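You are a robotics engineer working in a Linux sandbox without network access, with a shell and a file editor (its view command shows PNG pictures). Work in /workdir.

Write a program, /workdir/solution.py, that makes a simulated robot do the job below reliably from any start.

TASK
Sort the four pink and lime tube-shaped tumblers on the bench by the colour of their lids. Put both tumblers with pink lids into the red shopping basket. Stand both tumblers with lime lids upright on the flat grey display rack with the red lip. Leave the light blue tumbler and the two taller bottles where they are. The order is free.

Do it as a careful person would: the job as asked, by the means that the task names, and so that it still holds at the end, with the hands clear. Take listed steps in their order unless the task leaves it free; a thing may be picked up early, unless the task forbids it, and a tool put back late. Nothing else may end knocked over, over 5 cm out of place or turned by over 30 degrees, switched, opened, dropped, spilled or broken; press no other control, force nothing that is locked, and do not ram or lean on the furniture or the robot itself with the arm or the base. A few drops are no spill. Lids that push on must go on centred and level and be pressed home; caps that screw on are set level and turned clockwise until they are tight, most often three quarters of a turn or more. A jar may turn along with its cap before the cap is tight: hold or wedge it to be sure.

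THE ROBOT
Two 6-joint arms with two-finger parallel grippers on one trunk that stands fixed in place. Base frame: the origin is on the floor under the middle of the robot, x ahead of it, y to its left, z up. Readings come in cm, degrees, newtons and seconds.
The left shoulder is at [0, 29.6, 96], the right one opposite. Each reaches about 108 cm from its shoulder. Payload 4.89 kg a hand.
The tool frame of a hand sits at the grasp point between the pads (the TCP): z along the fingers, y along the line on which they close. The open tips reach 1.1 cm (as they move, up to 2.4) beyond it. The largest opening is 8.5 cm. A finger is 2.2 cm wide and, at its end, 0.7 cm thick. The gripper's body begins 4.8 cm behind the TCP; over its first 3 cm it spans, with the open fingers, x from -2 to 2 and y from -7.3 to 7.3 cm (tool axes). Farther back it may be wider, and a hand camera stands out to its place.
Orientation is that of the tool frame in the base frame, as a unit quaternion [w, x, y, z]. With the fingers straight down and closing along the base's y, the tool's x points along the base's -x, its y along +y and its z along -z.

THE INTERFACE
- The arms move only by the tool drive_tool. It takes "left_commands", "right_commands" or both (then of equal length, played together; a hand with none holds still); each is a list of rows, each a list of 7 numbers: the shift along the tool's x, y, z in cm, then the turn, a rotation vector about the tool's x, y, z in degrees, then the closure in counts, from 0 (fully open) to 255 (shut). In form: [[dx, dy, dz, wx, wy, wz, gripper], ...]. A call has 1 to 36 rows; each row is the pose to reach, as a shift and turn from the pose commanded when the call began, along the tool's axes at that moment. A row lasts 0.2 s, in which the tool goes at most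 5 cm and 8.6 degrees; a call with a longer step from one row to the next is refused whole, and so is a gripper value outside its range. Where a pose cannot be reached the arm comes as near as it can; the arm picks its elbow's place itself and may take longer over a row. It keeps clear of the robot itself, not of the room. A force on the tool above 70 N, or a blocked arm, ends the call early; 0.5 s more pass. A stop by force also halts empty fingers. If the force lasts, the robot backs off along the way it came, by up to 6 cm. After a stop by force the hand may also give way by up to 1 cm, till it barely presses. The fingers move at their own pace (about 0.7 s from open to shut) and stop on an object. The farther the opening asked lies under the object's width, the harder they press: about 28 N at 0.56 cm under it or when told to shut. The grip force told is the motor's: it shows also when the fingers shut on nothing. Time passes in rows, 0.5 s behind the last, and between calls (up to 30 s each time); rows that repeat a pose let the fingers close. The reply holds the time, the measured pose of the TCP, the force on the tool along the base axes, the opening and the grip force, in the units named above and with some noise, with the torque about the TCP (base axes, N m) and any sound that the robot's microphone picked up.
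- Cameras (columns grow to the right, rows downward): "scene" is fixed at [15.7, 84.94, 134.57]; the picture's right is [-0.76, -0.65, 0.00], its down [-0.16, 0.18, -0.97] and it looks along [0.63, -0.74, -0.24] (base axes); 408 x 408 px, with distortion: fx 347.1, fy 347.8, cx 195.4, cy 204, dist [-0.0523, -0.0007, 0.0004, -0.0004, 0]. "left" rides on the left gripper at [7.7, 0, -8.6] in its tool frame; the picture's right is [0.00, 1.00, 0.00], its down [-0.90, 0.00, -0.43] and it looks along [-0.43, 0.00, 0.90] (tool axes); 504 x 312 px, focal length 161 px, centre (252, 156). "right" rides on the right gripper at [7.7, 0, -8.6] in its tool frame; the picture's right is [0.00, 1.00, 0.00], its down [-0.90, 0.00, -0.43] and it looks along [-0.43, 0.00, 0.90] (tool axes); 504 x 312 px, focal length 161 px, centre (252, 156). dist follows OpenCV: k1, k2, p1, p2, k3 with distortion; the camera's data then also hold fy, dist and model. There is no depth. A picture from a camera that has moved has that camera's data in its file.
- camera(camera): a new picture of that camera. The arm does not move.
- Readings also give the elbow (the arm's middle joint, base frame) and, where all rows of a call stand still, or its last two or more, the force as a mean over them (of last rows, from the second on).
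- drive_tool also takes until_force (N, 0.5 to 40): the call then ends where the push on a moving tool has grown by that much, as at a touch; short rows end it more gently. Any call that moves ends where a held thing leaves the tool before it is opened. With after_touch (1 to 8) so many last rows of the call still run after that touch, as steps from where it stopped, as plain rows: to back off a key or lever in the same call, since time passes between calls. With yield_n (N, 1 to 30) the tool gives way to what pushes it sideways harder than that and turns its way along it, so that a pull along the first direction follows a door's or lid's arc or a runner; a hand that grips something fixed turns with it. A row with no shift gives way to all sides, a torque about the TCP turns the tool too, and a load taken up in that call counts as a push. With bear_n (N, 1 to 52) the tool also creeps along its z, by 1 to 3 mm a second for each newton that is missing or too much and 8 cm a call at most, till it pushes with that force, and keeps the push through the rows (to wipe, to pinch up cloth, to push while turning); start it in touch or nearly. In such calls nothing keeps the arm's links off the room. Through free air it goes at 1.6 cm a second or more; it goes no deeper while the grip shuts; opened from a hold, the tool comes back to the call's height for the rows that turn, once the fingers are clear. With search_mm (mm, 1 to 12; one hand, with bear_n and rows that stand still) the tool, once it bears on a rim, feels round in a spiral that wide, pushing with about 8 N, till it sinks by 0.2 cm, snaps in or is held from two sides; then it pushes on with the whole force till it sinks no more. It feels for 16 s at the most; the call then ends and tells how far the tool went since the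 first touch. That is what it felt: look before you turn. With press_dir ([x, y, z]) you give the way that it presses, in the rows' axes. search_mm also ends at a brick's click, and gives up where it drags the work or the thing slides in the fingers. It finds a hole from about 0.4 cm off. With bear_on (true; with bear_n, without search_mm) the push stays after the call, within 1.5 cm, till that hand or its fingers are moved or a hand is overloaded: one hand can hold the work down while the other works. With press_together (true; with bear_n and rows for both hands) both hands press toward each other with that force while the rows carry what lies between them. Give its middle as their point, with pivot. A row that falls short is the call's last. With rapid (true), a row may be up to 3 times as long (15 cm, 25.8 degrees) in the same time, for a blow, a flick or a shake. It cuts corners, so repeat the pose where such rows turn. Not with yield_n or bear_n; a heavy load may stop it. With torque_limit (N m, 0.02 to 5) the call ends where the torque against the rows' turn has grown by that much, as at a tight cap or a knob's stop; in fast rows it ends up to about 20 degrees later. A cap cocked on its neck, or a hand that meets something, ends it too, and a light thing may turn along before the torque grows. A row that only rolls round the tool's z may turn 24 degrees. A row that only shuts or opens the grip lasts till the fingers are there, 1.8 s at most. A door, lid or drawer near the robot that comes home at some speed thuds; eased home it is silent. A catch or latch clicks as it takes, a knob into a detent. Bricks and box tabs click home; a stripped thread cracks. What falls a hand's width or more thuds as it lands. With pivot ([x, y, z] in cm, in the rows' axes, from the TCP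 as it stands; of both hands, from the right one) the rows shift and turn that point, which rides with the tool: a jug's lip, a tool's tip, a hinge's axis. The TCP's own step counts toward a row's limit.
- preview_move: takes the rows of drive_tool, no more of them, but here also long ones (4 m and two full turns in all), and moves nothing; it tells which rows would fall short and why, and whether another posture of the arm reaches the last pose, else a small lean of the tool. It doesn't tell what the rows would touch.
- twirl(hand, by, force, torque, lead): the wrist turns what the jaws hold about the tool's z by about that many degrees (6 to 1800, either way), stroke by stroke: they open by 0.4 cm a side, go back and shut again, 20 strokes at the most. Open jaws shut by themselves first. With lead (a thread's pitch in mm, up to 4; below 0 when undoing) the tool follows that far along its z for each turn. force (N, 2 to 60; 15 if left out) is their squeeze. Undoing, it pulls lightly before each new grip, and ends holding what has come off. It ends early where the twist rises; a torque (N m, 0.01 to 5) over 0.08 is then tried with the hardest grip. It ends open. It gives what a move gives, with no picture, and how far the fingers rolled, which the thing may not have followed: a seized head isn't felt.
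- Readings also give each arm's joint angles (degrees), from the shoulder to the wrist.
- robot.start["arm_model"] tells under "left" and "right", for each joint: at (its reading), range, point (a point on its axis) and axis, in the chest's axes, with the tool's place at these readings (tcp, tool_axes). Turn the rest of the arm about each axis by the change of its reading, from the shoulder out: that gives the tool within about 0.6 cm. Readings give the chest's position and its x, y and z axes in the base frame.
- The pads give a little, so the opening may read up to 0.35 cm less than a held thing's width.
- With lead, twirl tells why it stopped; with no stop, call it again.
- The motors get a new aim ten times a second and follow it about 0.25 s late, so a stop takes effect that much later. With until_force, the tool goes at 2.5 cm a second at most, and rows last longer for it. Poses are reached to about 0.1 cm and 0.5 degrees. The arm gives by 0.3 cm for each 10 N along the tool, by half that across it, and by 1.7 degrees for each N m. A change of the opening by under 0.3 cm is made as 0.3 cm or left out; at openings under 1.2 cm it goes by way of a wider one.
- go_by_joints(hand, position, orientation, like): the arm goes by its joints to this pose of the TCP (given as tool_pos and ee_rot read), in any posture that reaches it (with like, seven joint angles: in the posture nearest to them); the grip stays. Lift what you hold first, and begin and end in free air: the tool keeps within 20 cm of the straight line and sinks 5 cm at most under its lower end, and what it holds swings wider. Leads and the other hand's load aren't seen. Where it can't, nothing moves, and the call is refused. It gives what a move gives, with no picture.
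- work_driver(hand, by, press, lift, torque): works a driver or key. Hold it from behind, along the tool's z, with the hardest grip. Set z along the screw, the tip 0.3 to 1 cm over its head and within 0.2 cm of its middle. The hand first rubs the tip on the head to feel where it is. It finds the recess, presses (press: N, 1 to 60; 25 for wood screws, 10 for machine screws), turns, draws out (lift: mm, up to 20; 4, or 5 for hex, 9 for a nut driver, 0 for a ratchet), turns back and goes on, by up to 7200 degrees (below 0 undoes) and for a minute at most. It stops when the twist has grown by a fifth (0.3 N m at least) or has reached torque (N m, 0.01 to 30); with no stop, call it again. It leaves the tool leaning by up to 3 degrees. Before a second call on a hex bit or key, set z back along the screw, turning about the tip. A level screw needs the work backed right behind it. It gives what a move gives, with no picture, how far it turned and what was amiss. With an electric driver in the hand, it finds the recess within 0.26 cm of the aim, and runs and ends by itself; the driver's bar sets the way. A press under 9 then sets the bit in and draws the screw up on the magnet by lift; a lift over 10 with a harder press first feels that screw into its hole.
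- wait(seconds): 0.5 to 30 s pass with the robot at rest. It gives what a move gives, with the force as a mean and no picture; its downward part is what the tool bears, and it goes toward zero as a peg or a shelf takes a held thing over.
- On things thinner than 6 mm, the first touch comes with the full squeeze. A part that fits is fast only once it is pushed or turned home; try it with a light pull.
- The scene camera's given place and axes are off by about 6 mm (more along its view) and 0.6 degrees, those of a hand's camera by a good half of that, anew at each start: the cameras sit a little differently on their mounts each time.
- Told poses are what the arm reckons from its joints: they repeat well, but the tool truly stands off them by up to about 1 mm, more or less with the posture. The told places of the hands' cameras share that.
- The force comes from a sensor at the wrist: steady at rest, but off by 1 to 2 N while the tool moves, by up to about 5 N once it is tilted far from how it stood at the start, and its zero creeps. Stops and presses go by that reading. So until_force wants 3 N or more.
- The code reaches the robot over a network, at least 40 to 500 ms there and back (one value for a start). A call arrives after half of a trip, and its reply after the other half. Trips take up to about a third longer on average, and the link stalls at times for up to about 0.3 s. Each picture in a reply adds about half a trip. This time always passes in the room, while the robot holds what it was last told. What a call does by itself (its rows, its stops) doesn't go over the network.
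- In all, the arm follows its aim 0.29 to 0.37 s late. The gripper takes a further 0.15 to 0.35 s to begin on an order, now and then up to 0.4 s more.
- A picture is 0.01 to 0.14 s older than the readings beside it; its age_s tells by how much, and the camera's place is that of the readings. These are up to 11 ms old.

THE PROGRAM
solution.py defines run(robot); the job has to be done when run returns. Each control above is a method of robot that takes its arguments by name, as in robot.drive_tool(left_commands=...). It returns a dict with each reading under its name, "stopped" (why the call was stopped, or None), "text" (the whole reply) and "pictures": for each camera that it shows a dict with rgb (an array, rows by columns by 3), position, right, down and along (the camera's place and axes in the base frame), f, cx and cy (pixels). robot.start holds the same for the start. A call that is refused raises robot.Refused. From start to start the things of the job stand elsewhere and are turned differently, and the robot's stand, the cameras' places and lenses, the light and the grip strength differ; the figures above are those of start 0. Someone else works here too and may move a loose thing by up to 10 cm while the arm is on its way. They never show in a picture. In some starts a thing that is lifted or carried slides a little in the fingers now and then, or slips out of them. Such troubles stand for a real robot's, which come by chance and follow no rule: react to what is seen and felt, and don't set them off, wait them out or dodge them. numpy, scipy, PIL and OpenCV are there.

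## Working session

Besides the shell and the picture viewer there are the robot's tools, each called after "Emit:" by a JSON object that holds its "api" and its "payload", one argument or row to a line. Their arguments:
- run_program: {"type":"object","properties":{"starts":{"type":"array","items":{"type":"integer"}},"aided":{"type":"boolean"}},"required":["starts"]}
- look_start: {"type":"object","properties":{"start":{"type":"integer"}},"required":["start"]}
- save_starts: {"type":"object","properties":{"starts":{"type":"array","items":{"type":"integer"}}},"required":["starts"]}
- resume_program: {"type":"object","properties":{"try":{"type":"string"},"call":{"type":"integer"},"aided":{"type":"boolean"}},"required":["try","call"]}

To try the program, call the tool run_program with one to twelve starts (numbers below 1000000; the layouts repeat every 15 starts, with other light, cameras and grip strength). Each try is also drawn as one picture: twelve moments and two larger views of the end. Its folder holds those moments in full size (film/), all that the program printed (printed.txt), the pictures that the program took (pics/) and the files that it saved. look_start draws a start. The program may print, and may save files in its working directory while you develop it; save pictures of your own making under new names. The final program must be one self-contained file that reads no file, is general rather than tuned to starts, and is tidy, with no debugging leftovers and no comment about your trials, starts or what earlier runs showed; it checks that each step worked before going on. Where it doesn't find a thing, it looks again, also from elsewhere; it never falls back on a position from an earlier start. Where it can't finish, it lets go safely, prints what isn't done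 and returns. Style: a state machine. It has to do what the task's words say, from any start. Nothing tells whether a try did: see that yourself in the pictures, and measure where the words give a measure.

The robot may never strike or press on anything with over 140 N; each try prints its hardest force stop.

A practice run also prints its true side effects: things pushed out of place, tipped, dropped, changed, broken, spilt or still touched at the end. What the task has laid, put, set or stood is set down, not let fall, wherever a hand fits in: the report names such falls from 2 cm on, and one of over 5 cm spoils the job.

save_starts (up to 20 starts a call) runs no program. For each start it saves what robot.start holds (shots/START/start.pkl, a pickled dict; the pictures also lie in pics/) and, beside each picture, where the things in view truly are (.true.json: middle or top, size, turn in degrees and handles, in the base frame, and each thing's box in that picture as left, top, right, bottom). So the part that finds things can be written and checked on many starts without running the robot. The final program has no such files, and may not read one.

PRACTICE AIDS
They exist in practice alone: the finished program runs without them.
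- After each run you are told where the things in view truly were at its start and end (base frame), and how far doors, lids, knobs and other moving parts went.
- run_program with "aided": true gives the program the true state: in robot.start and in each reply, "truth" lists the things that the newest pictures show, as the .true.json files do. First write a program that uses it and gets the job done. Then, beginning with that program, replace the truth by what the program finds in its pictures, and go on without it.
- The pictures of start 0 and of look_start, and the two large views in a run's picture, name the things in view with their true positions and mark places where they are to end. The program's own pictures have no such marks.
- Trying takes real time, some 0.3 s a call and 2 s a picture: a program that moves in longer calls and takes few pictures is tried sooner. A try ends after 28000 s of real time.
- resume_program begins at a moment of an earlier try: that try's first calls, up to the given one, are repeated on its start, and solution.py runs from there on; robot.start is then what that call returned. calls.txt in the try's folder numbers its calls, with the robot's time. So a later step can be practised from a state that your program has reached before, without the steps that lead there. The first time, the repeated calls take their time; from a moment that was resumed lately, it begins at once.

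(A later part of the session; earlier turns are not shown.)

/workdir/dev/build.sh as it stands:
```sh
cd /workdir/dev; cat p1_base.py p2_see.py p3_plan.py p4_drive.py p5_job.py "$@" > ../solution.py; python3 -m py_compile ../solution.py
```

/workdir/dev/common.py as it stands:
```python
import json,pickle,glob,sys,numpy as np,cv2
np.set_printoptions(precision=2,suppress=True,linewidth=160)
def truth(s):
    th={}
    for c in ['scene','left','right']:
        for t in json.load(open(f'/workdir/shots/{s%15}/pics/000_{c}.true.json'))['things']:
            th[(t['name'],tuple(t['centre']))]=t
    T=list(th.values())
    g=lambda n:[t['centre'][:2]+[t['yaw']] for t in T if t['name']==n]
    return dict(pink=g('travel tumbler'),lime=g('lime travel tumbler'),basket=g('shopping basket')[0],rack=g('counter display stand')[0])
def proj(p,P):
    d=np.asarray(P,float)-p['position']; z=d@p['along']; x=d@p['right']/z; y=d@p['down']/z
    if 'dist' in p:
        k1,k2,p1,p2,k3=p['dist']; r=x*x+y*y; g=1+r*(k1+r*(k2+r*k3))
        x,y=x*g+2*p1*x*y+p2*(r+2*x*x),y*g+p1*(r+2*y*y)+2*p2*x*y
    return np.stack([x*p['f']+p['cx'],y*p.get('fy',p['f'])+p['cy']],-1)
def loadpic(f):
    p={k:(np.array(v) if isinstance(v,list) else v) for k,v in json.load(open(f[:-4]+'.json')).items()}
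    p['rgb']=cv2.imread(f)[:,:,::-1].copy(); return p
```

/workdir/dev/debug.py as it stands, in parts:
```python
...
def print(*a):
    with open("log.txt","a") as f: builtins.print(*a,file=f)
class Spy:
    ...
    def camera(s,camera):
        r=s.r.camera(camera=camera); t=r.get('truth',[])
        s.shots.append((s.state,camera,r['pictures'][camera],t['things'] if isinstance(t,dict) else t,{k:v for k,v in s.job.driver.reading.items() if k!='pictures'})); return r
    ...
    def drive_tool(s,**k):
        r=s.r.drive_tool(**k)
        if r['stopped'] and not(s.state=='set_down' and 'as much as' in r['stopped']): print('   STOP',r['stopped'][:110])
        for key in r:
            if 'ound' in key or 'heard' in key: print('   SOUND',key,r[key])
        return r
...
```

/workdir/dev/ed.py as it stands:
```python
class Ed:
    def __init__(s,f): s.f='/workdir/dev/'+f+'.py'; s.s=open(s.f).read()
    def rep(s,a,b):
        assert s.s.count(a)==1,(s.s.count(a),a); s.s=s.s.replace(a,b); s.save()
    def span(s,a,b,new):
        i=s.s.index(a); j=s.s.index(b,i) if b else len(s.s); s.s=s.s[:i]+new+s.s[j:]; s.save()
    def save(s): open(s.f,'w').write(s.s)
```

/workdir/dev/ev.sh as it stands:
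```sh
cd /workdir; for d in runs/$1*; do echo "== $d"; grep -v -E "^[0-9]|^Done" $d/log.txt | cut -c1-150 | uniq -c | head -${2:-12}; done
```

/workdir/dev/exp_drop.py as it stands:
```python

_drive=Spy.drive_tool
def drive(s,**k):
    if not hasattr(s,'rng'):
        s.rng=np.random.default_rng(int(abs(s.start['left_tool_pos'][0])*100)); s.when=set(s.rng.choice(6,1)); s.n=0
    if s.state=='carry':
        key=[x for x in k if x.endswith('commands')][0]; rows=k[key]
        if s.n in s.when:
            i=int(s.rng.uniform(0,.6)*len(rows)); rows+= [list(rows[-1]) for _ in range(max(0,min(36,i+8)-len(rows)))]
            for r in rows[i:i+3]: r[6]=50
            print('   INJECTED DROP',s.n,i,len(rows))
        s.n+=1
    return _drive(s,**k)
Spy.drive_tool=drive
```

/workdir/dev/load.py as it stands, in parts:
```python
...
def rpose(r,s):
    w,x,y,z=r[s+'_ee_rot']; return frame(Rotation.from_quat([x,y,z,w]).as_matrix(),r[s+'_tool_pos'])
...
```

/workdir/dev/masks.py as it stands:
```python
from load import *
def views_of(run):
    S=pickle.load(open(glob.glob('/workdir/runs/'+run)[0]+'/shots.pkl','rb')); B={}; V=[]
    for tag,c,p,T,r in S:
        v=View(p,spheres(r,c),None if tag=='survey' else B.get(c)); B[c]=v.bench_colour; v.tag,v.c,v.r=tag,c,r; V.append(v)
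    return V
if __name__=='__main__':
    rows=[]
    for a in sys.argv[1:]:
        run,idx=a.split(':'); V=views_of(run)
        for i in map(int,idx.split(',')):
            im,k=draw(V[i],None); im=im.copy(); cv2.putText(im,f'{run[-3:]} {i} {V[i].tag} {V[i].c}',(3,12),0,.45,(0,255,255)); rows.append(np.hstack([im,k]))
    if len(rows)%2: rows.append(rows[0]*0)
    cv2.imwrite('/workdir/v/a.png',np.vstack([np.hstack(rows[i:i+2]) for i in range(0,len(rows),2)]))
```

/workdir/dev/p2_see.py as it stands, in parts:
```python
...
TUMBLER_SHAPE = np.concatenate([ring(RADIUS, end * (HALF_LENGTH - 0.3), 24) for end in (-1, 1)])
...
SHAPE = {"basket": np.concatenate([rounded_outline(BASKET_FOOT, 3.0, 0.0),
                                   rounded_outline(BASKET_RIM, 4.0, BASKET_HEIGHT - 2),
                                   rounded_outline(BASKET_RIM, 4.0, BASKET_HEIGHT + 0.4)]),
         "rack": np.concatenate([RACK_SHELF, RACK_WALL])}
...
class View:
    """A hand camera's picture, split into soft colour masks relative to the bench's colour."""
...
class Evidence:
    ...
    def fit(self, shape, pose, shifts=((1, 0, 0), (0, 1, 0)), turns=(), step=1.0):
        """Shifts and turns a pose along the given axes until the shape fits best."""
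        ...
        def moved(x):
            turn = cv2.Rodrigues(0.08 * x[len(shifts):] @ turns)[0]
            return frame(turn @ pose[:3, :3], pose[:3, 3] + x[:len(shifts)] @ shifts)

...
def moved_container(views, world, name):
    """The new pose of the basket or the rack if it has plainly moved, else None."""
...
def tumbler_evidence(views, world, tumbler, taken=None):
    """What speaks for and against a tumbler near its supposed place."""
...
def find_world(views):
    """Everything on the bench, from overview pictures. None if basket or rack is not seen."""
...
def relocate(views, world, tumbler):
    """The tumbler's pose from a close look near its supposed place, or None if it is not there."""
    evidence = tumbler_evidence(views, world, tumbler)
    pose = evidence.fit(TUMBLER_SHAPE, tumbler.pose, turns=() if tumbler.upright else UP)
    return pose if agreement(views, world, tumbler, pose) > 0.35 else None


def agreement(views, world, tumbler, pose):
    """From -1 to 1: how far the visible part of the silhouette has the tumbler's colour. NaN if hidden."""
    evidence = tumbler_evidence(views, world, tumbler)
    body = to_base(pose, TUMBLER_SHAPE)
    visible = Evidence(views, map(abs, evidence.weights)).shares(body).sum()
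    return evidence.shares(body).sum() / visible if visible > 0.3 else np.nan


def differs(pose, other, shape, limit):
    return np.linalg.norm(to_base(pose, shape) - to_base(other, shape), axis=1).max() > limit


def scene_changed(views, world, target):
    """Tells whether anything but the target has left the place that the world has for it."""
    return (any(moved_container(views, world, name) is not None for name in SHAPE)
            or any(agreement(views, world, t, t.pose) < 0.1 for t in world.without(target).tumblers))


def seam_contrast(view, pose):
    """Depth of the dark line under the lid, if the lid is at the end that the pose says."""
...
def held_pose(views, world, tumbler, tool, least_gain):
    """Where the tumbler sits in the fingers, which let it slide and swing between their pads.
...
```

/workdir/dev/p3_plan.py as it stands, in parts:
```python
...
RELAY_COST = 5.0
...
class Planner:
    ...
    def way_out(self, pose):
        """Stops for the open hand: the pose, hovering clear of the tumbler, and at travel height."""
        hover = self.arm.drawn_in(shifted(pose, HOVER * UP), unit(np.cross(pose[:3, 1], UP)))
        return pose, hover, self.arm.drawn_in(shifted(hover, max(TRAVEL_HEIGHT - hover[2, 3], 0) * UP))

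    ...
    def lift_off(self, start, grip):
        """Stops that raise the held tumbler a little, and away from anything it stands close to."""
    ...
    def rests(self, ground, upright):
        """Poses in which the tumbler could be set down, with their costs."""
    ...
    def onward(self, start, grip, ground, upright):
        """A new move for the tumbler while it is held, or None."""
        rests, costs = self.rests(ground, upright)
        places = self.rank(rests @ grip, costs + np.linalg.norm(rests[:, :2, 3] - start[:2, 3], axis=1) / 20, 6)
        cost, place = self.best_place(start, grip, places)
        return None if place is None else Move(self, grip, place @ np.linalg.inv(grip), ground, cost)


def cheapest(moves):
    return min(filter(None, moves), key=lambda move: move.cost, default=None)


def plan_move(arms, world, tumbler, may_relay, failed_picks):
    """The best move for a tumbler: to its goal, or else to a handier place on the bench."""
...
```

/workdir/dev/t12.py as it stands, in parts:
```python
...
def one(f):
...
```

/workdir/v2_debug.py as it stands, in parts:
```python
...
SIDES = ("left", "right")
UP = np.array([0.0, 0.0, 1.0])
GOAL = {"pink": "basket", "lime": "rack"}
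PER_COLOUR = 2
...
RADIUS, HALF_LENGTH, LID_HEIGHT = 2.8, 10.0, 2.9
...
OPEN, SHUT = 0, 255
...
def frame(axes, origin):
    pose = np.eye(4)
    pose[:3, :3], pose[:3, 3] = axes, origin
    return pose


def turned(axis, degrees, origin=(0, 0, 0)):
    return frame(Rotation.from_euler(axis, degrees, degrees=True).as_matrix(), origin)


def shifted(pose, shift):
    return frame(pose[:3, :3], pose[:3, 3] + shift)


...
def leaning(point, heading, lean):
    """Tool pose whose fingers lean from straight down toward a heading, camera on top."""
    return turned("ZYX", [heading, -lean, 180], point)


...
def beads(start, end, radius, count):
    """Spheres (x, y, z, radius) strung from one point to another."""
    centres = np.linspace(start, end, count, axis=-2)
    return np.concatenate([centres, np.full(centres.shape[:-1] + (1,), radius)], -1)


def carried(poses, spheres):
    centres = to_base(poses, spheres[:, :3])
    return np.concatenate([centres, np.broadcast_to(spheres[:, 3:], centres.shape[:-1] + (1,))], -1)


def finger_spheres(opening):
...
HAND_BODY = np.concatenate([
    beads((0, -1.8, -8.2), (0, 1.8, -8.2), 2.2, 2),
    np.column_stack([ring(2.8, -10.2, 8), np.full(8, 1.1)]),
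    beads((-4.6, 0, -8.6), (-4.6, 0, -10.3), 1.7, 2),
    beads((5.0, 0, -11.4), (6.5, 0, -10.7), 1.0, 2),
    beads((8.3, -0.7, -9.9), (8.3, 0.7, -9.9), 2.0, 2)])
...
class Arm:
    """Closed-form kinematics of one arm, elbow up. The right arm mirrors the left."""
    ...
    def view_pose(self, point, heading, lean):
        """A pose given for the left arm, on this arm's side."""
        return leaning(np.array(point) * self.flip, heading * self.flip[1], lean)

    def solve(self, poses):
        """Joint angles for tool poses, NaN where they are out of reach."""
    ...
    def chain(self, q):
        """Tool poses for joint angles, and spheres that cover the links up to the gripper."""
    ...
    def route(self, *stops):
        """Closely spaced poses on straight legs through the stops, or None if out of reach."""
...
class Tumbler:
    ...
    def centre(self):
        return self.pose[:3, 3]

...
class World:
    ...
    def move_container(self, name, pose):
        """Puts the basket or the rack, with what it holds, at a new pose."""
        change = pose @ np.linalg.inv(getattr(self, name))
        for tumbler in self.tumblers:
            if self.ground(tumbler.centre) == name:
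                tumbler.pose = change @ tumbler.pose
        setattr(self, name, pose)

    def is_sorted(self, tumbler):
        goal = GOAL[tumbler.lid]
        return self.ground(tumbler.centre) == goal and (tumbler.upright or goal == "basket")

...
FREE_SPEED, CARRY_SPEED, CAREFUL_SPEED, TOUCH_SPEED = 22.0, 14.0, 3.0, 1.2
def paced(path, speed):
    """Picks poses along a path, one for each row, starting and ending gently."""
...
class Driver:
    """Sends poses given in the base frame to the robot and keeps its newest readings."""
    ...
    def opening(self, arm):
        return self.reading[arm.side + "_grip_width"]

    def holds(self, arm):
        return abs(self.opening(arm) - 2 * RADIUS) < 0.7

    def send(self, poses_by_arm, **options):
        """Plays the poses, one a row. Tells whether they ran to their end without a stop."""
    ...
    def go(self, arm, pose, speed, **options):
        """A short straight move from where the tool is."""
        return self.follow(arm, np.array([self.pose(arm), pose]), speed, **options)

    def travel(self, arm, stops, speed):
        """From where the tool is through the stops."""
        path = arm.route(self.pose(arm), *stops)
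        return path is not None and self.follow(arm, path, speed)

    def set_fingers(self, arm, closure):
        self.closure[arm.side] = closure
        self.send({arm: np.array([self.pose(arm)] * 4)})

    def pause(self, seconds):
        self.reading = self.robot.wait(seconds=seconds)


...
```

View /workdir/v/a.png

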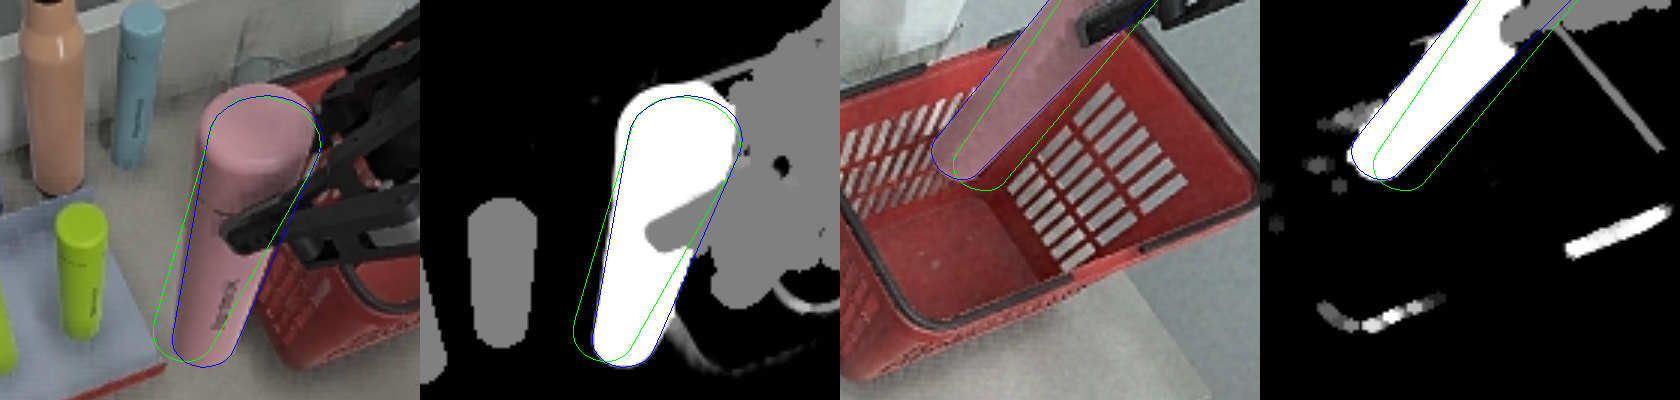

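```bash
cd /workdir/dev; python3 - <<'E'
from ed import Ed
e=Ed('p1_base')
e.rep('''TUMBLER_BODY = np''','''PALM_EDGE = beads((2.6, -1.5, -6.55), (2.6, 1.5, -6.55), 0.7, 5)
TUMBLER_BODY = np''')
e=Ed('p2_see')
e.rep("cv2.DIST_L2, 3) < 45","cv2.DIST_L2, 3) < 40")
e.span('def relocate(','def agreement','''def relocate(view, earlier_views, world, tumbler):
    """The tumbler's pose from a close look near its supposed place, or None if it is not there.

    One that does not stand may rest on anything, so earlier views help to tell its height and slope.
    """
    if tumbler.upright:
        pose = tumbler_evidence([view], world, tumbler).fit(TUMBLER_SHAPE, tumbler.pose)
    else:
        evidence, pose = tumbler_evidence([view] + earlier_views, world, tumbler), tumbler.pose
        for _ in range(2):
            pose = evidence.fit(TUMBLER_SHAPE, pose, np.eye(3), pose[:3, :2].T)
    return pose if agreement([view], world, tumbler, pose) > 0.35 else None


''')
e=Ed('load')
e.rep("return np.concatenate([carried(rpose(r,c),finger_spheres(r[c+'_grip_width'])),","return np.concatenate([carried(rpose(r,c),np.concatenate([PALM_EDGE,finger_spheres(r[c+'_grip_width'])])),")
e=Ed('t12')
e.rep("P=relocate([v],w,tg)\n","P=relocate(v,last,w,tg); last=last+[v]\n")
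e.rep("P=relocate([v],w,tg); c=","P=relocate(v,last,w,tg); c=")
e=Ed('p3_plan')
e.span("STANDING_GRIPS = (","\n\n\n@dataclass",'''STANDING_GRIPS = ((0.0, 44, 5.6, 0.7), (0.0, 50, 6.2, 0.5), (0.3, 56, 6.4, 0.3),
                  (1.0, 38, 4.4, 0.8), (1.8, 30, 3.7, 0.8), (2.8, 20, 3.0, 0.5))''')
e.rep("RELAY_COST = 5.0","RELAY_COST = 6.0")
E
cat > p5_job.py <<'E'


# ---------------------------------------------------------------- state machine

MAX_ROUNDS, MAX_RELAYS, MAX_DETOURS, MAX_DOUBTS = 24, 8, 5, 2
SAFE_DEPTH = 3.0
OTHER_VIEWS = (((80, 14, 130), -35, 30), ((52, 22, 128), -30, 22), ((76, 46, 132), -8, 36))


class State(Enum):
    SURVEY = auto()
    SEARCH = auto()
    PLAN = auto()
    APPROACH = auto()
    GRIP = auto()
    LIFT = auto()
    CARRY = auto()
    SET_DOWN = auto()
    PUT_BACK = auto()
    LET_GO = auto()
    REPORT = auto()
    DONE = auto()


def near(poses, point, limit):
    return [pose for pose in poses if np.linalg.norm(pose[:3, 3] - point) < limit]


class Job:
    """Each state is the method of the same name, which returns the next state."""

    def __init__(self, robot):
        self.robot, self.driver = robot, Driver(robot)
        self.arms = {side: Arm(side, robot.start) for side in SIDES}
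        self.bench_colours = {}
        self.world = self.move = self.seat = None
        self.views, self.close_views = [], []
        self.rests, self.relay_rests, self.known_lid_ends, self.failed_picks = [], [], [], []
        self.redos = dict.fromkeys(GOAL, 0)
        self.rounds = self.doubts = self.detours = self.lost = 0

    def run(self):
        state = State.SURVEY
        while state is not State.DONE:
            try:
                state = getattr(self, state.name.lower())()
            except self.robot.Refused as refusal:
                print(f"{state.name}: refused: {refusal}")
                state = self.after_refusal(state)

    @property
    def planner(self):
        return self.move.planner

    @property
    def arm(self):
        return self.planner.arm

    @property
    def tumbler(self):
        return self.planner.tumbler

    @property
    def tool(self):
        return self.driver.pose(self.arm)

    def survey(self):
        self.rounds += 1
        self.move = None
        self.place_cameras([arm.lookout for arm in self.arms.values()])
        self.bench_colours.clear()
        self.views, self.close_views = self.look(*self.arms.values()) + self.close_views, []
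        return State.SEARCH if self.read_views() > self.lost else State.PLAN

    def search(self):
        for viewpoint in OTHER_VIEWS:
            self.place_cameras([arm.view_pose(*viewpoint) for arm in self.arms.values()])
            self.views += self.look(*self.arms.values())
            self.lost = self.read_views()
            if not self.lost:
                break
        self.place_cameras([arm.lookout for arm in self.arms.values()])
        return State.PLAN if self.world else State.REPORT

    def plan(self):
        if self.rounds >= MAX_ROUNDS:
            return State.REPORT
        waiting = [t for t in self.world.tumblers if not self.world.is_sorted(t) or self.fell_into_place(t)]
        for tumbler in sorted(waiting, key=lambda t: t.centre[0]):
            relayed = tumbler.upright and near(self.relay_rests, tumbler.centre, 3)
            may_relay = not relayed and len(self.relay_rests) < MAX_RELAYS
            move = plan_move(self.arms, self.world, tumbler, may_relay, self.failed_picks)
            self.move = cheapest([self.move, move])
            if self.move and self.move.cost < EASY_COST:
                break
        return State.APPROACH if self.move else State.REPORT

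    def approach(self):
        _, hover, high = self.planner.way_out(self.move.pick)
        if not self.driver.travel(self.arm, [high, hover], FREE_SPEED):
            print("The hand did not get to the tumbler; looking again.")
            self.failed_picks.append(self.move.pick)
            return State.LET_GO
        overview, close_view = self.look(self.planner.idle_arm, self.arm)
        pose = relocate(close_view, self.views, self.world, self.tumbler)
        if pose is None or differs(pose, self.tumbler.pose, TUMBLER_SHAPE, 2.0 if self.tumbler.upright else 3.5):
            print("The tumbler is not where it was seen; looking again.")
            self.close_views = [close_view]
            self.failed_picks.append(self.move.pick)
            return State.LET_GO
        if self.doubts < MAX_DOUBTS and scene_changed([overview, close_view], self.world, self.tumbler):
            print("Something on the bench has moved; looking again.")
            self.doubts += 1
            return State.LET_GO
        if self.tumbler.fallen:
            reverse = pose @ turned("x", 180)
            lid_end = max(pose, reverse, key=lambda option: seam_contrast(close_view, option))
            self.known_lid_ends.append(lid_end)
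            if lid_end is reverse and (self.move.upright or self.move.ground == "bench"):
                print("The lid is at the other end; planning again.")
                return State.LET_GO
        self.tumbler.pose = pose
        self.views.append(close_view)
        return State.GRIP

    def grip(self):
        self.doubts = self.detours = 0
        self.redos[self.tumbler.lid] -= self.fell_into_place(self.tumbler)
        self.failed_picks.append(self.move.pick)
        if not self.straddle():
            print("The open hand met something; looking again.")
            return State.LET_GO
        pose = relocate(*self.look(self.arm), self.views, self.world, self.tumbler)
        if pose is None or np.linalg.norm(pose[:3, 3] - self.tumbler.centre) > 1.5:
            print("The tumbler is not between the fingers; looking again.")
            return State.LET_GO
        if self.tumbler.upright and differs(pose, self.tumbler.pose, TUMBLER_SHAPE, 0.5):
            self.tumbler.pose = pose
            self.straddle()
        self.driver.set_fingers(self.arm, SHUT)
        if not self.driver.holds(self.arm):
            print("The fingers did not close on the tumbler; trying again.")
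            return State.LET_GO
        self.failed_picks.pop()
        return State.LIFT

    def lift(self):
        self.seat = self.seat_in_hand(self.look(self.arm), np.linalg.inv(self.move.grip), 0.0)
        if not self.driver.travel(self.arm, self.planner.lift_off(self.tool, self.move.grip)[1:], CAREFUL_SPEED):
            return self.after_stop()
        return self.check_load() or State.CARRY

    def carry(self):
        stops = self.planner.carry(self.tool, self.move.place, self.move.grip)[1]
        if stops is None:
            return self.reroute()
        start, raised, across, _ = stops
        for leg in ([raised], [across]) if raised[2, 3] > start[2, 3] + 12 else ([raised, across],):
            state = self.check_load() if self.driver.travel(self.arm, leg, CARRY_SPEED) else self.after_stop()
            if state:
                return state
        return State.SET_DOWN

    def set_down(self):
        lowered = self.driver.travel(self.arm, [shifted(self.move.place, 3 * UP)], CARRY_SPEED)
        if not (lowered and self.driver.holds(self.arm) and self.touch_down(self.move.place)):
            return self.after_stop()
        (self.relay_rests if self.move.ground == "bench" else self.rests).append(self.move.rest)
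        if not self.move.upright:
            self.known_lid_ends.append(self.move.rest)
        return State.LET_GO

    def put_back(self):
        place = self.move.pick
        way_in = self.planner.lift_off(place, self.move.grip)[:0:-1]
        stops = self.planner.carry(self.tool, shifted(way_in[0], -3 * UP), self.move.grip)[1]
        if not (stops and self.driver.travel(self.arm, stops[1:], CARRY_SPEED)
                and self.driver.travel(self.arm, way_in, CAREFUL_SPEED)):
            place = shifted(self.tool, (place[2, 3] - self.tool[2, 3]) * UP)
        if self.driver.holds(self.arm):
            self.touch_down(place)
        return State.LET_GO

    def let_go(self):
        if self.driver.closure[self.arm.side] != OPEN:
            self.driver.set_fingers(self.arm, OPEN)
        self.driver.travel(self.arm, self.planner.way_out(self.tool)[1:], CARRY_SPEED)
        return State.SURVEY

    def report(self):
        if self.world is None:
            print("Not done: the basket or the rack was not found.")
            return State.DONE
        for colour, goal in GOAL.items():
            count = sum(t.lid == colour and self.world.is_sorted(t) for t in self.world.tumblers)
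            where = "in the basket" if goal == "basket" else "upright on the rack"
            print(f"{'Done' if count == PER_COLOUR else 'Not done'}: "
                  f"{count} of {PER_COLOUR} tumblers with {colour} lids seen {where}.")
        return State.DONE

    def look(self, *arms):
        """New views from the hand cameras of the arms, with the robot's own parts marked in them."""
        views = []
        for viewer in arms:
            parts = [carried(self.driver.pose(viewer), PALM_EDGE)]
            for arm in self.arms.values():
                pose = self.driver.pose(arm)
                parts.append(carried(pose, finger_spheres(self.driver.opening(arm))))
                if arm is not viewer:
                    parts += [carried(pose, HAND_BODY), arm.chain(arm.solve(pose))[1][0]]
            picture = self.robot.camera(camera=viewer.side)["pictures"][viewer.side]
            views.append(View(picture, np.concatenate(parts), self.bench_colours.get(viewer.side)))
            self.bench_colours[viewer.side] = views[-1].bench_colour
        return views

    def place_cameras(self, poses):
        paths = {arm: arm.route(self.driver.pose(arm), pose) for arm, pose in zip(self.arms.values(), poses)}
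        paths = {arm: paced(path, FREE_SPEED) for arm, path in paths.items() if path is not None}
        if paths:
            self.driver.send(paths)

    def read_views(self):
        """Builds the world from the overview pictures and tells how many tumblers it lacks."""
        self.world = find_world(self.views)
        if self.world is None:
            return np.inf
        for tumbler in self.world.tumblers:
            known = near(self.known_lid_ends, tumbler.centre, 6)
            if tumbler.fallen and known and known[-1][:3, 2] @ tumbler.pose[:3, 2] < 0:
                tumbler.pose = tumbler.pose @ turned("x", 180)
        return PER_COLOUR * len(GOAL) - len(self.world.tumblers)

    def fell_into_place(self, tumbler):
        """Tells whether a tumbler got to its goal by a slip and still has to be set down properly."""
        return bool(self.redos[tumbler.lid] and self.world.is_sorted(tumbler)
                    and not near(self.rests, tumbler.centre, 3.5))

    def straddle(self):
        """Brings the open fingers round the tumbler, and grips higher if the hand touches a little early."""
        pick = self.move.pick
        if self.driver.go(self.arm, pick, CAREFUL_SPEED, until_force=5):
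            return True
        short = self.tool[2, 3] - pick[2, 3]
        if short > (1.2 if self.tumbler.upright else 0.5):
            return False
        self.move.grip = np.linalg.inv(self.tumbler.pose) @ shifted(pick, (short + 0.3) * UP)
        return self.driver.go(self.arm, self.move.pick, CAREFUL_SPEED)

    def touch_down(self, place):
        """Lowers the tumbler until it rests. Tells whether it does so, still held, at the expected height."""
        for _ in range(2):
            touched = not self.driver.go(self.arm, shifted(place, -3.5 * UP), TOUCH_SPEED, until_force=4)
            if not self.driver.holds(self.arm):
                return False
            if self.tool[2, 3] < place[2, 3] + 0.8:
                return touched
        return self.tool[2, 3] < place[2, 3] + 1.8

    def seat_in_hand(self, views, last_seat, least_gain):
        """The held tumbler's pose in the tool's frame."""
        expected = replace(self.tumbler, pose=self.tool @ last_seat)
        return np.linalg.inv(self.tool) @ held_pose(views, self.planner.world, expected, self.tool, least_gain)

    def check_load(self):
        """Checks grip and goal with the tumbler aloft. Returns a state if the plan has to change."""
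        if not self.driver.holds(self.arm):
            return self.after_stop()
        views = self.look(self.arm, self.planner.idle_arm)
        seat = self.seat_in_hand(views, self.seat, 0.06)
        changed = differs(seat, self.seat, TUMBLER_SHAPE, 0.8)
        if changed:
            print("The tumbler slid in the fingers.")
            self.seat, self.move.grip = seat, self.move.grip @ self.seat @ np.linalg.inv(seat)
            over_start = np.linalg.norm((self.tool - self.move.pick)[:2, 3]) < 8
            if over_start and self.tumbler.upright and self.move.grip[2, 3] > HALF_LENGTH - SAFE_DEPTH:
                print("The hold has become too short; taking a new one.")
                return State.PUT_BACK
        for name in SHAPE:
            pose = moved_container(views, self.planner.world, name)
            if pose is not None:
                print(f"The {name} has moved.")
                self.planner.world.move_container(name, pose)
                changed = True
        return self.reroute() if changed else None

    def reroute(self):
        self.detours += 1
        if self.detours <= MAX_DETOURS:
            for ground in (self.move.ground, "bench"):
                move = self.planner.onward(self.tool, self.move.grip, ground, self.move.upright)
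                if move:
                    self.move = move
                    return State.CARRY
        return State.PUT_BACK

    def after_stop(self):
        self.driver.pause(0.5)
        if self.driver.holds(self.arm):
            return self.check_load() or self.reroute()
        print("The tumbler slipped out of the fingers.")
        self.redos[self.tumbler.lid] = 3
        return State.LET_GO

    def after_refusal(self, state):
        self.rounds += 1
        if self.move and state is not State.LET_GO:
            loaded = self.driver.holds(self.arm) and state is not State.PUT_BACK
            return State.PUT_BACK if loaded else State.LET_GO
        return State.SURVEY if self.rounds < MAX_ROUNDS else State.REPORT


def run(robot):
    Job(robot).run()
E
sed -i "s/s.state=='set_down' and 'as much as'/s.state in('set_down','put_back') and 'as much as'/; s/r\['stopped'\]\[:110\]/r['stopped'][:70]/" debug.py
sed -i 's/s.when=set(s.rng.choice(6,1))/s.when={int(s.rng.choice([0,1,0,1,2,3,3,4,5]))}/; s/uniform(0,.6)/uniform(.2,.7)/' exp_drop.py
sh build.sh debug.py exp_drop.py; cd /workdir; OMP_NUM_THREADS=1 python3 dev/t12.py '011*start[037]' | grep hover
```

```text
   56 hover err [-0.5  0.2  0.3] grip err [-0.4  0.2  0.2]
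   74 hover err [-0.5 -0.2  0. ] grip err [-0.4 -0.3  0.1]
   84 hover err [-0.4 -0.1  0.2] grip err [-0.2 -0.3  0.1]
   93 hover err [-0.4 -0.2  0.2] grip err [-0.2 -0.3  0.1]
   110 hover err [-0.5 -0.2  0.2] grip err [-0.3 -0.3  0.1]
   115 hover err [ 0.1 -0.1  0.2] grip err [ 0.1 -0.1  0.2]
   123 hover err [ 0.1 -0.   0.2] grip err [ 0.2 -0.   0.2]
   131 hover err [ 0.2 -0.  -0.1] grip err [ 0.3 -0.1  0.1]
   139 hover err [ 0.1  0.  -0.1] grip err [ 0.2 -0.   0.1]
   147 hover err [ 0.1  0.  -0.1] grip err [ 0.2 -0.   0. ]
   155 hover err [0.2 0.  0.2] grip err [0.3 0.  0.1]
   163 hover err [-0.1 -0.4  0.5] grip err [-0.  -0.4  0.3]
   173 hover err [-0.5 -0.4  0.5] grip err [-0.4 -0.3  0.4]
   64 hover err [-0.3 -0.1 -0. ] grip err [-0.4 -0.2 -0.1]
   69 hover err [0.2 0.2 0.3] grip err [0.2 0.1 0.2]
   74 hover err [-0.1  0.1  0.1] grip err [0.1 0.3 0.1]
   44 hover err [-0.1  0.1  0.5] grip err [-0.2  0.5  1.1]
   49 hover err [-0.5  0.6  0.8] grip err [-0.5  0.6  1. ]
```

```bash
cd /workdir/dev; python3 - <<'E'
from ed import Ed
e=Ed('p3_plan')
e.rep("RELAY_COST = 6.0","EASY_COST, RELAY_COST = 1.5, 6.0")
e.rep("leaning((-0.3, 0, height)","leaning((-0.1, 0, height)")
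E
sh build.sh debug.py exp_drop.py
```

```text
(no output)
```

Emit:
{"api": "run_program", "payload": {
  "starts": [0,3,4,6,8,10,12,14],
  "aided": true
}}

```text
start 0: the program ran to its end; ended at 300 s after 139 calls; force stops 0; side effects: none; picture: runs/012_start0/film.png
truly, at the start (base frame, cm): travel tumbler middle [78.1, -3.7, 89.7], turned 134.0 degrees; shopping basket middle [92.0, -31.0, 91.5], turned 90.0 degrees; travel tumbler middle [98.4, -2.5, 89.7], turned -98.0 degrees; lime travel tumbler middle [71.1, 13.8, 89.7], turned -5.0 degrees; counter display stand middle [102.0, 23.0, 83.6], turned -90.0 degrees; lime travel tumbler middle [65.9, 0.5, 89.7], turned -80.0 degrees; tumbler lid middle [65.9, 0.5, 98.5], turned -80.0 degrees
truly, at the end (base frame, cm): travel tumbler middle [92.2, -36.0, 90.1], turned 170.0 degrees; shopping basket middle [92.0, -31.2, 91.5], turned 90.0 degrees; travel tumbler middle [91.6, -23.2, 90.1], turned -62.0 degrees; lime travel tumbler middle [97.7, 24.3, 91.9], turned 6.0 degrees; counter display stand middle [102.0, 23.0, 83.6], turned -90.0 degrees; lime travel tumbler middle [97.7, 11.8, 91.9], turned -68.0 degrees; shopping basket right handle middle [91.9, -15.0, 103.4], turned to 90.0 degrees (shut 90.0, open -12.0); tumbler lid middle [91.6, -23.2, 98.9], turned -62.0 degrees
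truly, parts that move: shopping basket right handle turns from 90 (shut) to -12 (open) degrees: 90 at the start, 90 to 90 on the way, 90 at the end; print key slides from 0 (shut) to 2 (open) mm: -0 at the start, -0 to -0 on the way, -0 at the end; shopping basket left handle turns from 90 (shut) to -12 (open) degrees: 90 at the start, 90 to 90 on the way, 90 at the end

start 3: the program ran to its end; ended at 308 s after 150 calls; force stops 0; side effects: none; picture: runs/012_start3/film.png
truly, at the start (base frame, cm): travel tumbler middle [71.5, -22.2, 89.7], turned 24.0 degrees; shopping basket middle [92.0, -31.0, 91.5], turned 90.0 degrees; travel tumbler middle [90.0, -7.0, 89.7], turned 0.0 degrees; lime travel tumbler middle [78.0, 18.1, 89.7], turned -77.0 degrees; counter display stand middle [99.8, 28.5, 83.6], turned -81.0 degrees; lime travel tumbler middle [64.5, -4.2, 89.7], turned -161.0 degrees; tumbler lid middle [71.5, -22.2, 98.5], turned 24.0 degrees; tumbler lid middle [64.5, -4.2, 98.5], turned -161.0 degrees; tumbler lid middle [78.0, 18.1, 98.5], turned -77.0 degrees
truly, at the end (base frame, cm): travel tumbler middle [91.4, -22.7, 90.1], turned 80.0 degrees; shopping basket middle [92.0, -31.0, 91.5], turned 90.0 degrees; travel tumbler middle [91.4, -36.0, 90.1], turned 114.0 degrees; lime travel tumbler middle [105.0, 23.4, 91.9], turned -81.0 degrees; counter display stand middle [99.8, 28.5, 83.6], turned -81.0 degrees; lime travel tumbler middle [95.4, 17.1, 91.9], turned 39.0 degrees; shopping basket right handle middle [91.9, -14.8, 103.4], turned to 90.0 degrees (shut 90.0, open -12.0); tumbler lid middle [91.4, -22.7, 98.9], turned 80.0 degrees; tumbler lid middle [91.4, -36.0, 98.9], turned 114.0 degrees
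truly, parts that move: shopping basket right handle turns from 90 (shut) to -12 (open) degrees: 90 at the start, 90 to 90 on the way, 90 at the end; print key slides from 0 (shut) to 2 (open) mm: -0 at the start, -0 to -0 on the way, -0 at the end; shopping basket left handle turns from 90 (shut) to -12 (open) degrees: 90 at the start, 90 to 90 on the way, 90 at the end

start 4: the program ran to its end; ended at 208 s after 108 calls; force stops 0; side effects: none; picture: runs/012_start4/film.png
truly, at the start (base frame, cm): travel tumbler middle [66.0, -10.1, 89.7], turned 70.0 degrees; shopping basket middle [92.0, -36.0, 91.5], turned 90.0 degrees; travel tumbler middle [85.6, -7.7, 89.7], turned 138.0 degrees; lime travel tumbler middle [83.4, 18.6, 89.7], turned -15.0 degrees; counter display stand middle [102.0, 18.0, 83.6], turned -90.0 degrees; lime travel tumbler middle [74.1, 5.3, 89.7], turned -52.0 degrees
truly, at the end (base frame, cm): travel tumbler middle [91.9, -28.4, 90.1], turned 106.0 degrees; shopping basket middle [92.0, -36.0, 91.5], turned 90.0 degrees; travel tumbler middle [91.9, -41.5, 90.1], turned -142.0 degrees; lime travel tumbler middle [106.0, 24.3, 91.9], turned -10.0 degrees; counter display stand middle [102.0, 18.0, 83.6], turned -90.0 degrees; lime travel tumbler middle [98.6, 7.2, 91.9], turned -42.0 degrees; shopping basket right handle middle [91.9, -19.8, 103.4], turned to 90.0 degrees (shut 90.0, open -12.0); tumbler lid middle [91.9, -28.4, 98.9], turned 106.0 degrees
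truly, parts that move: shopping basket right handle turns from 90 (shut) to -12 (open) degrees: 90 at the start, 90 to 90 on the way, 90 at the end; print key slides from 0 (shut) to 2 (open) mm: -0 at the start, -0 to -0 on the way, -0 at the end; label roll lid turns from 0 (shut) to 105 (open) degrees: -0 at the start, -0 to -0 on the way, -0 at the end; shopping basket left handle turns from 90 (shut) to -12 (open) degrees: 90 at the start, 90 to 90 on the way, 90 at the end

start 6: the program ran to its end; ended at 353 s after 152 calls; force stops 0; side effects: none; picture: runs/012_start6/film.png
truly, at the start (base frame, cm): travel tumbler middle [73.1, 1.1, 89.7], turned -13.0 degrees; shopping basket middle [92.0, -26.0, 91.5], turned 90.0 degrees; travel tumbler middle [95.4, 0.9, 89.7], turned 169.0 degrees; lime travel tumbler middle [80.9, 30.3, 89.7], turned 178.0 degrees; counter display stand middle [102.0, 28.0, 83.6], turned -90.0 degrees; lime travel tumbler middle [75.4, 15.7, 89.7], turned 170.0 degrees
truly, at the end (base frame, cm): travel tumbler middle [91.9, -32.2, 90.1], turned 144.0 degrees; shopping basket middle [92.0, -26.1, 91.5], turned 90.0 degrees; travel tumbler middle [91.8, -18.8, 90.1], turned -101.0 degrees; lime travel tumbler middle [105.7, 27.5, 91.9], turned 170.0 degrees; counter display stand middle [102.0, 28.0, 83.6], turned -90.0 degrees; lime travel tumbler middle [98.2, 17.0, 91.9], turned 171.0 degrees; shopping basket right handle middle [91.9, -9.9, 103.4], turned to 90.0 degrees (shut 90.0, open -12.0); shopping basket left handle middle [91.9, -42.3, 103.4], turned to 90.0 degrees (shut 90.0, open -12.0); tumbler lid middle [91.9, -32.2, 98.9], turned 144.0 degrees; tumbler lid middle [91.8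, -18.8, 98.9], turned -101.0 degrees
truly, parts that move: shopping basket left handle turns from 90 (shut) to -12 (open) degrees: 90 at the start, 90 to 90 on the way, 90 at the end; shopping basket right handle turns from 90 (shut) to -12 (open) degrees: 90 at the start, 90 to 90 on the way, 90 at the end; print key slides from 0 (shut) to 2 (open) mm: -0 at the start, -0 to -0 on the way, -0 at the end

start 8: the program ran to its end; ended at 263 s after 126 calls; force stops 0; side effects: none; picture: runs/012_start8/film.png
truly, at the start (base frame, cm): travel tumbler middle [70.0, 3.5, 89.7], turned 162.0 degrees; shopping basket middle [92.0, -26.0, 91.5], turned 90.0 degrees; travel tumbler middle [92.0, 1.7, 89.7], turned -96.0 degrees; lime travel tumbler middle [71.4, 19.2, 89.7], turned 161.0 degrees; counter display stand middle [102.0, 28.0, 83.6], turned -90.0 degrees; lime travel tumbler middle [79.7, 9.5, 89.7], turned -51.0 degrees; tumbler lid middle [70.0, 3.5, 98.5], turned 162.0 degrees; tumbler lid middle [71.4, 19.2, 98.5], turned 161.0 degrees
truly, at the end (base frame, cm): travel tumbler middle [92.1, -18.0, 90.1], turned -163.0 degrees; shopping basket middle [92.0, -26.0, 91.5], turned 90.0 degrees; travel tumbler middle [92.2, -31.1, 90.1], turned -72.0 degrees; lime travel tumbler middle [98.6, 24.0, 91.9], turned 161.0 degrees; counter display stand middle [102.0, 28.0, 83.6], turned -90.0 degrees; lime travel tumbler middle [98.8, 38.5, 91.9], turned 5.0 degrees; shopping basket left handle middle [91.9, -42.2, 103.4], turned to 90.0 degrees (shut 90.0, open -12.0); shopping basket right handle middle [91.9, -9.8, 103.4], turned to 90.0 degrees (shut 90.0, open -12.0); tumbler lid middle [92.2, -31.1, 98.9], turned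 -72.0 degrees; tumbler lid middle [92.1, -18.0, 98.9], turned -163.0 degrees
truly, parts that move: shopping basket right handle turns from 90 (shut) to -12 (open) degrees: 90 at the start, 90 to 90 on the way, 90 at the end; shopping basket left handle turns from 90 (shut) to -12 (open) degrees: 90 at the start, 90 to 90 on the way, 90 at the end; print key slides from 0 (shut) to 2 (open) mm: -0 at the start, -0 to -0 on the way, -0 at the end; power key slides from 0 (shut) to 2 (open) mm: -0 at the start, -0 to -0 on the way, -0 at the end; label roll lid turns from 0 (shut) to 105 (open) degrees: -0 at the start, -0 to -0 on the way, -0 at the end

start 10: the program ran to its end; ended at 234 s after 126 calls; force stops 0; side effects: none; picture: runs/012_start10/film.png
truly, at the start (base frame, cm): travel tumbler middle [72.3, -0.7, 89.7], turned 147.0 degrees; shopping basket middle [97.0, -26.0, 91.5], turned 90.0 degrees; travel tumbler middle [90.8, 1.1, 89.7], turned 14.0 degrees; lime travel tumbler middle [72.4, 33.7, 89.7], turned -97.0 degrees; counter display stand middle [107.0, 28.0, 83.6], turned -90.0 degrees; lime travel tumbler middle [74.6, 12.7, 89.7], turned 131.0 degrees; tumbler lid middle [72.3, -0.7, 98.5], turned 147.0 degrees
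truly, at the end (base frame, cm): travel tumbler middle [97.3, -18.2, 90.1], turned 178.0 degrees; shopping basket middle [97.0, -26.0, 91.5], turned 90.0 degrees; travel tumbler middle [97.3, -31.5, 90.1], turned 29.0 degrees; lime travel tumbler middle [108.1, 34.3, 91.9], turned -99.0 degrees; counter display stand middle [107.0, 28.0, 83.6], turned -90.0 degrees; lime travel tumbler middle [103.2, 17.0, 91.9], turned 139.0 degrees
truly, parts that move: print key slides from 0 (shut) to 2 (open) mm: -0 at the start, -0 to -0 on the way, -0 at the end; label roll lid turns from 0 (shut) to 105 (open) degrees: -0 at the start, -0 to -0 on the way, -0 at the end; power key slides from 0 (shut) to 2 (open) mm: -0 at the start, -0 to -0 on the way, -0 at the end; shopping basket right handle turns from 90 (shut) to -12 (open) degrees: 90 at the start, 90 to 90 on the way, 90 at the end; shopping basket left handle turns from 90 (shut) to -12 (open) degrees: 90 at the start, 90 to 90 on the way, 90 at the end

start 12: the program ran to its end; ended at 243 s after 128 calls; force stops 0; side effects: none; picture: runs/012_start12/film.png
truly, at the start (base frame, cm): travel tumbler middle [84.1, 3.4, 89.7], turned -2.0 degrees; shopping basket middle [92.0, -26.0, 91.5], turned 90.0 degrees; travel tumbler middle [101.0, 2.3, 89.7], turned 63.0 degrees; lime travel tumbler middle [76.5, 34.6, 89.7], turned 177.0 degrees; counter display stand middle [102.0, 28.0, 83.6], turned -90.0 degrees; lime travel tumbler middle [79.2, 15.3, 89.7], turned -92.0 degrees
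truly, at the end (base frame, cm): travel tumbler middle [94.6, -18.5, 90.1], turned 98.0 degrees; shopping basket middle [92.0, -26.0, 91.5], turned 90.0 degrees; travel tumbler middle [91.9, -31.6, 90.1], turned 63.0 degrees; lime travel tumbler middle [98.7, 38.4, 91.9], turned -171.0 degrees; counter display stand middle [102.0, 28.0, 83.6], turned -90.0 degrees; lime travel tumbler middle [105.9, 23.5, 91.9], turned -82.0 degrees; shopping basket left handle middle [91.9, -42.2, 103.4], turned to 90.0 degrees (shut 90.0, open -12.0); shopping basket right handle middle [91.9, -9.8, 103.4], turned to 90.0 degrees (shut 90.0, open -12.0); tumbler lid middle [91.9, -31.6, 98.9], turned 63.0 degrees
truly, parts that move: shopping basket left handle turns from 90 (shut) to -12 (open) degrees: 90 at the start, 90 to 90 on the way, 90 at the end; shopping basket right handle turns from 90 (shut) to -12 (open) degrees: 90 at the start, 90 to 90 on the way, 90 at the end; print key slides from 0 (shut) to 2 (open) mm: -0 at the start, -0 to -0 on the way, -0 at the end; label roll lid turns from 0 (shut) to 105 (open) degrees: -0 at the start, -0 to -0 on the way, -0 at the end

start 14: the program ran to its end; ended at 184 s after 111 calls; force stops 0; side effects: none; picture: runs/012_start14/film.png
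truly, at the start (base frame, cm): travel tumbler middle [66.8, -8.7, 89.7], turned 29.0 degrees; shopping basket middle [92.0, -36.0, 91.5], turned 90.0 degrees; travel tumbler middle [85.1, -7.5, 89.7], turned 22.0 degrees; lime travel tumbler middle [80.4, 29.7, 89.7], turned -177.0 degrees; counter display stand middle [102.0, 18.0, 83.6], turned -90.0 degrees; lime travel tumbler middle [80.7, 6.3, 89.7], turned 74.0 degrees; tumbler lid middle [66.8, -8.7, 98.5], turned 29.0 degrees; tumbler lid middle [80.7, 6.3, 98.5], turned 74.0 degrees; tumbler lid middle [80.4, 29.7, 98.5], turned -177.0 degrees
truly, at the end (base frame, cm): travel tumbler middle [97.5, -41.9, 83.2], turned 162.0 degrees; shopping basket middle [91.9, -36.0, 91.5], turned 90.0 degrees; travel tumbler middle [88.8, -28.9, 90.1], turned 90.0 degrees; lime travel tumbler middle [100.5, 6.5, 91.9], turned 168.0 degrees; counter display stand middle [102.0, 18.0, 83.6], turned -90.0 degrees; lime travel tumbler middle [105.1, 23.9, 91.9], turned 89.0 degrees; shopping basket right handle middle [91.8, -19.8, 103.4], turned to 90.0 degrees (shut 90.0, open -12.0); tumbler lid middle [88.8, -28.9, 98.9], turned 90.0 degrees
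truly, parts that move: shopping basket right handle turns from 90 (shut) to -12 (open) degrees: 90 at the start, 90 to 90 on the way, 90 at the end; print key slides from 0 (shut) to 2 (open) mm: -0 at the start, -0 to -0 on the way, -0 at the end; power key slides from 0 (shut) to 2 (open) mm: -0 at the start, -0 to -0 on the way, -0 at the end; label roll lid turns from 0 (shut) to 105 (open) degrees: -0 at the start, -0 to -0 on the way, -0 at the end; shopping basket left handle turns from 90 (shut) to -12 (open) degrees: 90 at the start, 90 to 90 on the way, 90 at the end
```

```bash
sh /workdir/dev/ev.sh 012
```

```text
== runs/012_start0
      1 The tumbler slid in the fingers.
      1    INJECTED DROP 3 17 26
      1    SOUND heard thud, thud, thud
      1 The tumbler slipped out of the fingers.
      1 The lid is at the other end; planning again.
== runs/012_start10
      1    INJECTED DROP 1 7 15
      1 The tumbler slipped out of the fingers.
      1 The tumbler slid in the fingers.
== runs/012_start12
      1    INJECTED DROP 0 6 14
      1 The tumbler slipped out of the fingers.
== runs/012_start14
      1 The tumbler slid in the fingers.
      1    INJECTED DROP 4 3 11
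      1    SOUND heard thud, thud
      1 The tumbler slipped out of the fingers.
== runs/012_start3
      1    INJECTED DROP 0 10 19
      1 The tumbler slipped out of the fingers.
      1 The tumbler slid in the fingers.
== runs/012_start4
      1    INJECTED DROP 0 3 13
      1 The tumbler slipped out of the fingers.
== runs/012_start6
      1    INJECTED DROP 3 9 28
      1    SOUND heard thud, thud
      1 The tumbler slipped out of the fingers.
== runs/012_start8
      1    INJECTED DROP 0 5 16
      1 The tumbler slipped out of the fingers.
```

```bash
cd /workdir; cat > dev/t15.py <<'E'
from common import *
import re
for f in sorted(glob.glob('/workdir/runs/0*/log.txt')):
    s=int(f.split('start')[1].split('/')[0]); t=truth(s); L=[l for l in open(f) if 'survey>' in l]
    if not L: continue
    P=np.array([list(map(float,m.split())) for m in re.findall(r' [lp]\[([^\]]*)\]',L[0])]); T=np.array(t['pink']+t['lime'])[:,:2]
    e=np.linalg.norm(P[:,None,:2]-T,axis=2).min(1).max()
    B=[np.linalg.norm(np.array(list(map(float,re.search(k+r'\[([^\]]*)\]',L[0]).group(1).split())))-t[n][:2]) for k,n in ((' B','basket'),(' R','rack'))]
    print(f'{s}:{e:.1f}/{max(B):.1f}',end=' ')
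E
python3 dev/t15.py; echo; grep -A14 INJ runs/012_start14/log.txt | cut -c1-170 | grep -E "plan|survey"; grep -A30 INJ runs/012_start3/log.txt | cut -c1-170 | grep -E "plan|survey"
```

```text
101:0.9/1.2 103:1.0/1.0 108:0.2/0.6 112:0.4/0.5 120:0.5/0.8 121:0.5/0.7 122:0.3/0.1 123:1.0/1.0 124:0.4/3.8 125:0.2/0.8 126:0.4/0.7 127:0.9/0.4 128:0.7/0.9 129:0.6/0.6 130:0.5/0.9 131:0.7/1.0 130:0.5/0.9 132:0.6/0.8 133:0.5/0.7 134:0.6/0.5 135:0.3/0.3 136:0.3/0.4 137:0.3/0.5 138:0.8/1.0 139:0.7/0.9 140:0.4/0.8 141:0.4/0.2 142:0.4/0.9 0:0.9/0.7 1:0.3/0.3 11:0.7/0.5 2:0.2/1.1 3:0.5/0.5 5:0.4/0.5 7:0.5/0.8 9:1.3/0.6 0:0.9/0.6 10:0.5/0.3 12:0.3/0.4 14:0.4/0.8 3:0.5/0.5 4:0.4/0.4 6:0.7/0.4 8:0.6/0.5 
109.5 #32 survey>PLAN (0.7s) l[104.8  23.7  92.2] p[85.  -7.9 90. ] l[100.6   6.4  92.2] p[ 97.2 -42.7  83.2]ax[0.3 1.  0. ] B[ 91.7 -36.4] R[101.4  17.4]
109.5 #34 plan>APPROACH (4.1s) pink left [85.  -7.9 90. ] z[ 0.5 -0.5 -0.7] -> bench True [80.4  9.3 94.4] z[ 0.6 -0.3 -0.7] c7.0
144.2 #42 survey>PLAN (0.7s) l[104.9  23.8  92.2] p[81.   8.8 90. ] l[100.6   6.4  92.2] p[ 97.2 -42.6  83.2]ax[0.3 1.  0. ] B[ 91.8 -36.4] R[101.5  17.4]
144.2 #44 plan>APPROACH (2.6s) pink right [81.   8.8 90. ] z[ 0.5  0.5 -0.7] -> basket True [ 88.8 -29.5  94.8] z[ 0.   0.7 -0.7] c3.6
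37.3 #8 survey>PLAN (0.6s) l[77.6 18.3 90. ] p[ 71.1 -22.1  90. ] l[83.  17.5 82.8]ax[0.3 1.  0. ] p[89.5 -6.9 90. ] B[ 91.6 -30.6] R[99.7 29. ]
37.3 #10 plan>APPROACH (2.1s) lime left [77.6 18.3 90. ] z[ 0.6 -0.3 -0.7] -> rack True [103.9  23.5  96.6] z[ 0.7 -0.2 -0.7] c0.9
75.0 #18 survey>PLAN (0.6s) l[82.  17.2 82.8]ax[0.1 1.  0. ] p[ 71.1 -22.1  90. ] l[104.6  23.7  92.2] p[89.5 -6.9 90. ] B[ 91.6 -30.7] R[99.7 28.9]
75.0 #20 plan>APPROACH (4.3s) pink right [ 71.1 -22.1  90. ] z[ 0.6  0.3 -0.7] -> basket True [ 91.4 -23.7  94.8] z[ 0.1  0.7 -0.7] c3.3
120.0 #30 survey>PLAN (0.8s) l[81.9 17.2 82.8]ax[0.1 1.  0. ] p[ 91.5 -22.3  90.4] l[104.6  23.7  92.2] p[89.6 -7.  90. ] B[ 91.6 -30.6] R[99.7 28.9]
120.0 #32 plan>APPROACH (3.1s) pink left [89.6 -7.  90. ] z[-0.  -0.7 -0.7] -> bench True [77.5 -2.6 94.4] z[ 0.5 -0.4 -0.7] c8.3
159.4 #40 survey>PLAN (0.7s) l[104.6  23.7  92.2] p[77.9 -3.4 90. ] l[81.9 17.2 82.8]ax[0.1 1.  0. ] p[ 91.6 -22.2  90.4] B[ 91.5 -30.6] R[99.8 29. ]
159.4 #42 plan>APPROACH (4.6s) pink right [77.9 -3.4 90. ] z[ 0.6 -0.3 -0.8] -> basket True [ 91.  -36.6  96. ] z[ 0.5  0.4 -0.8] c5.3
```

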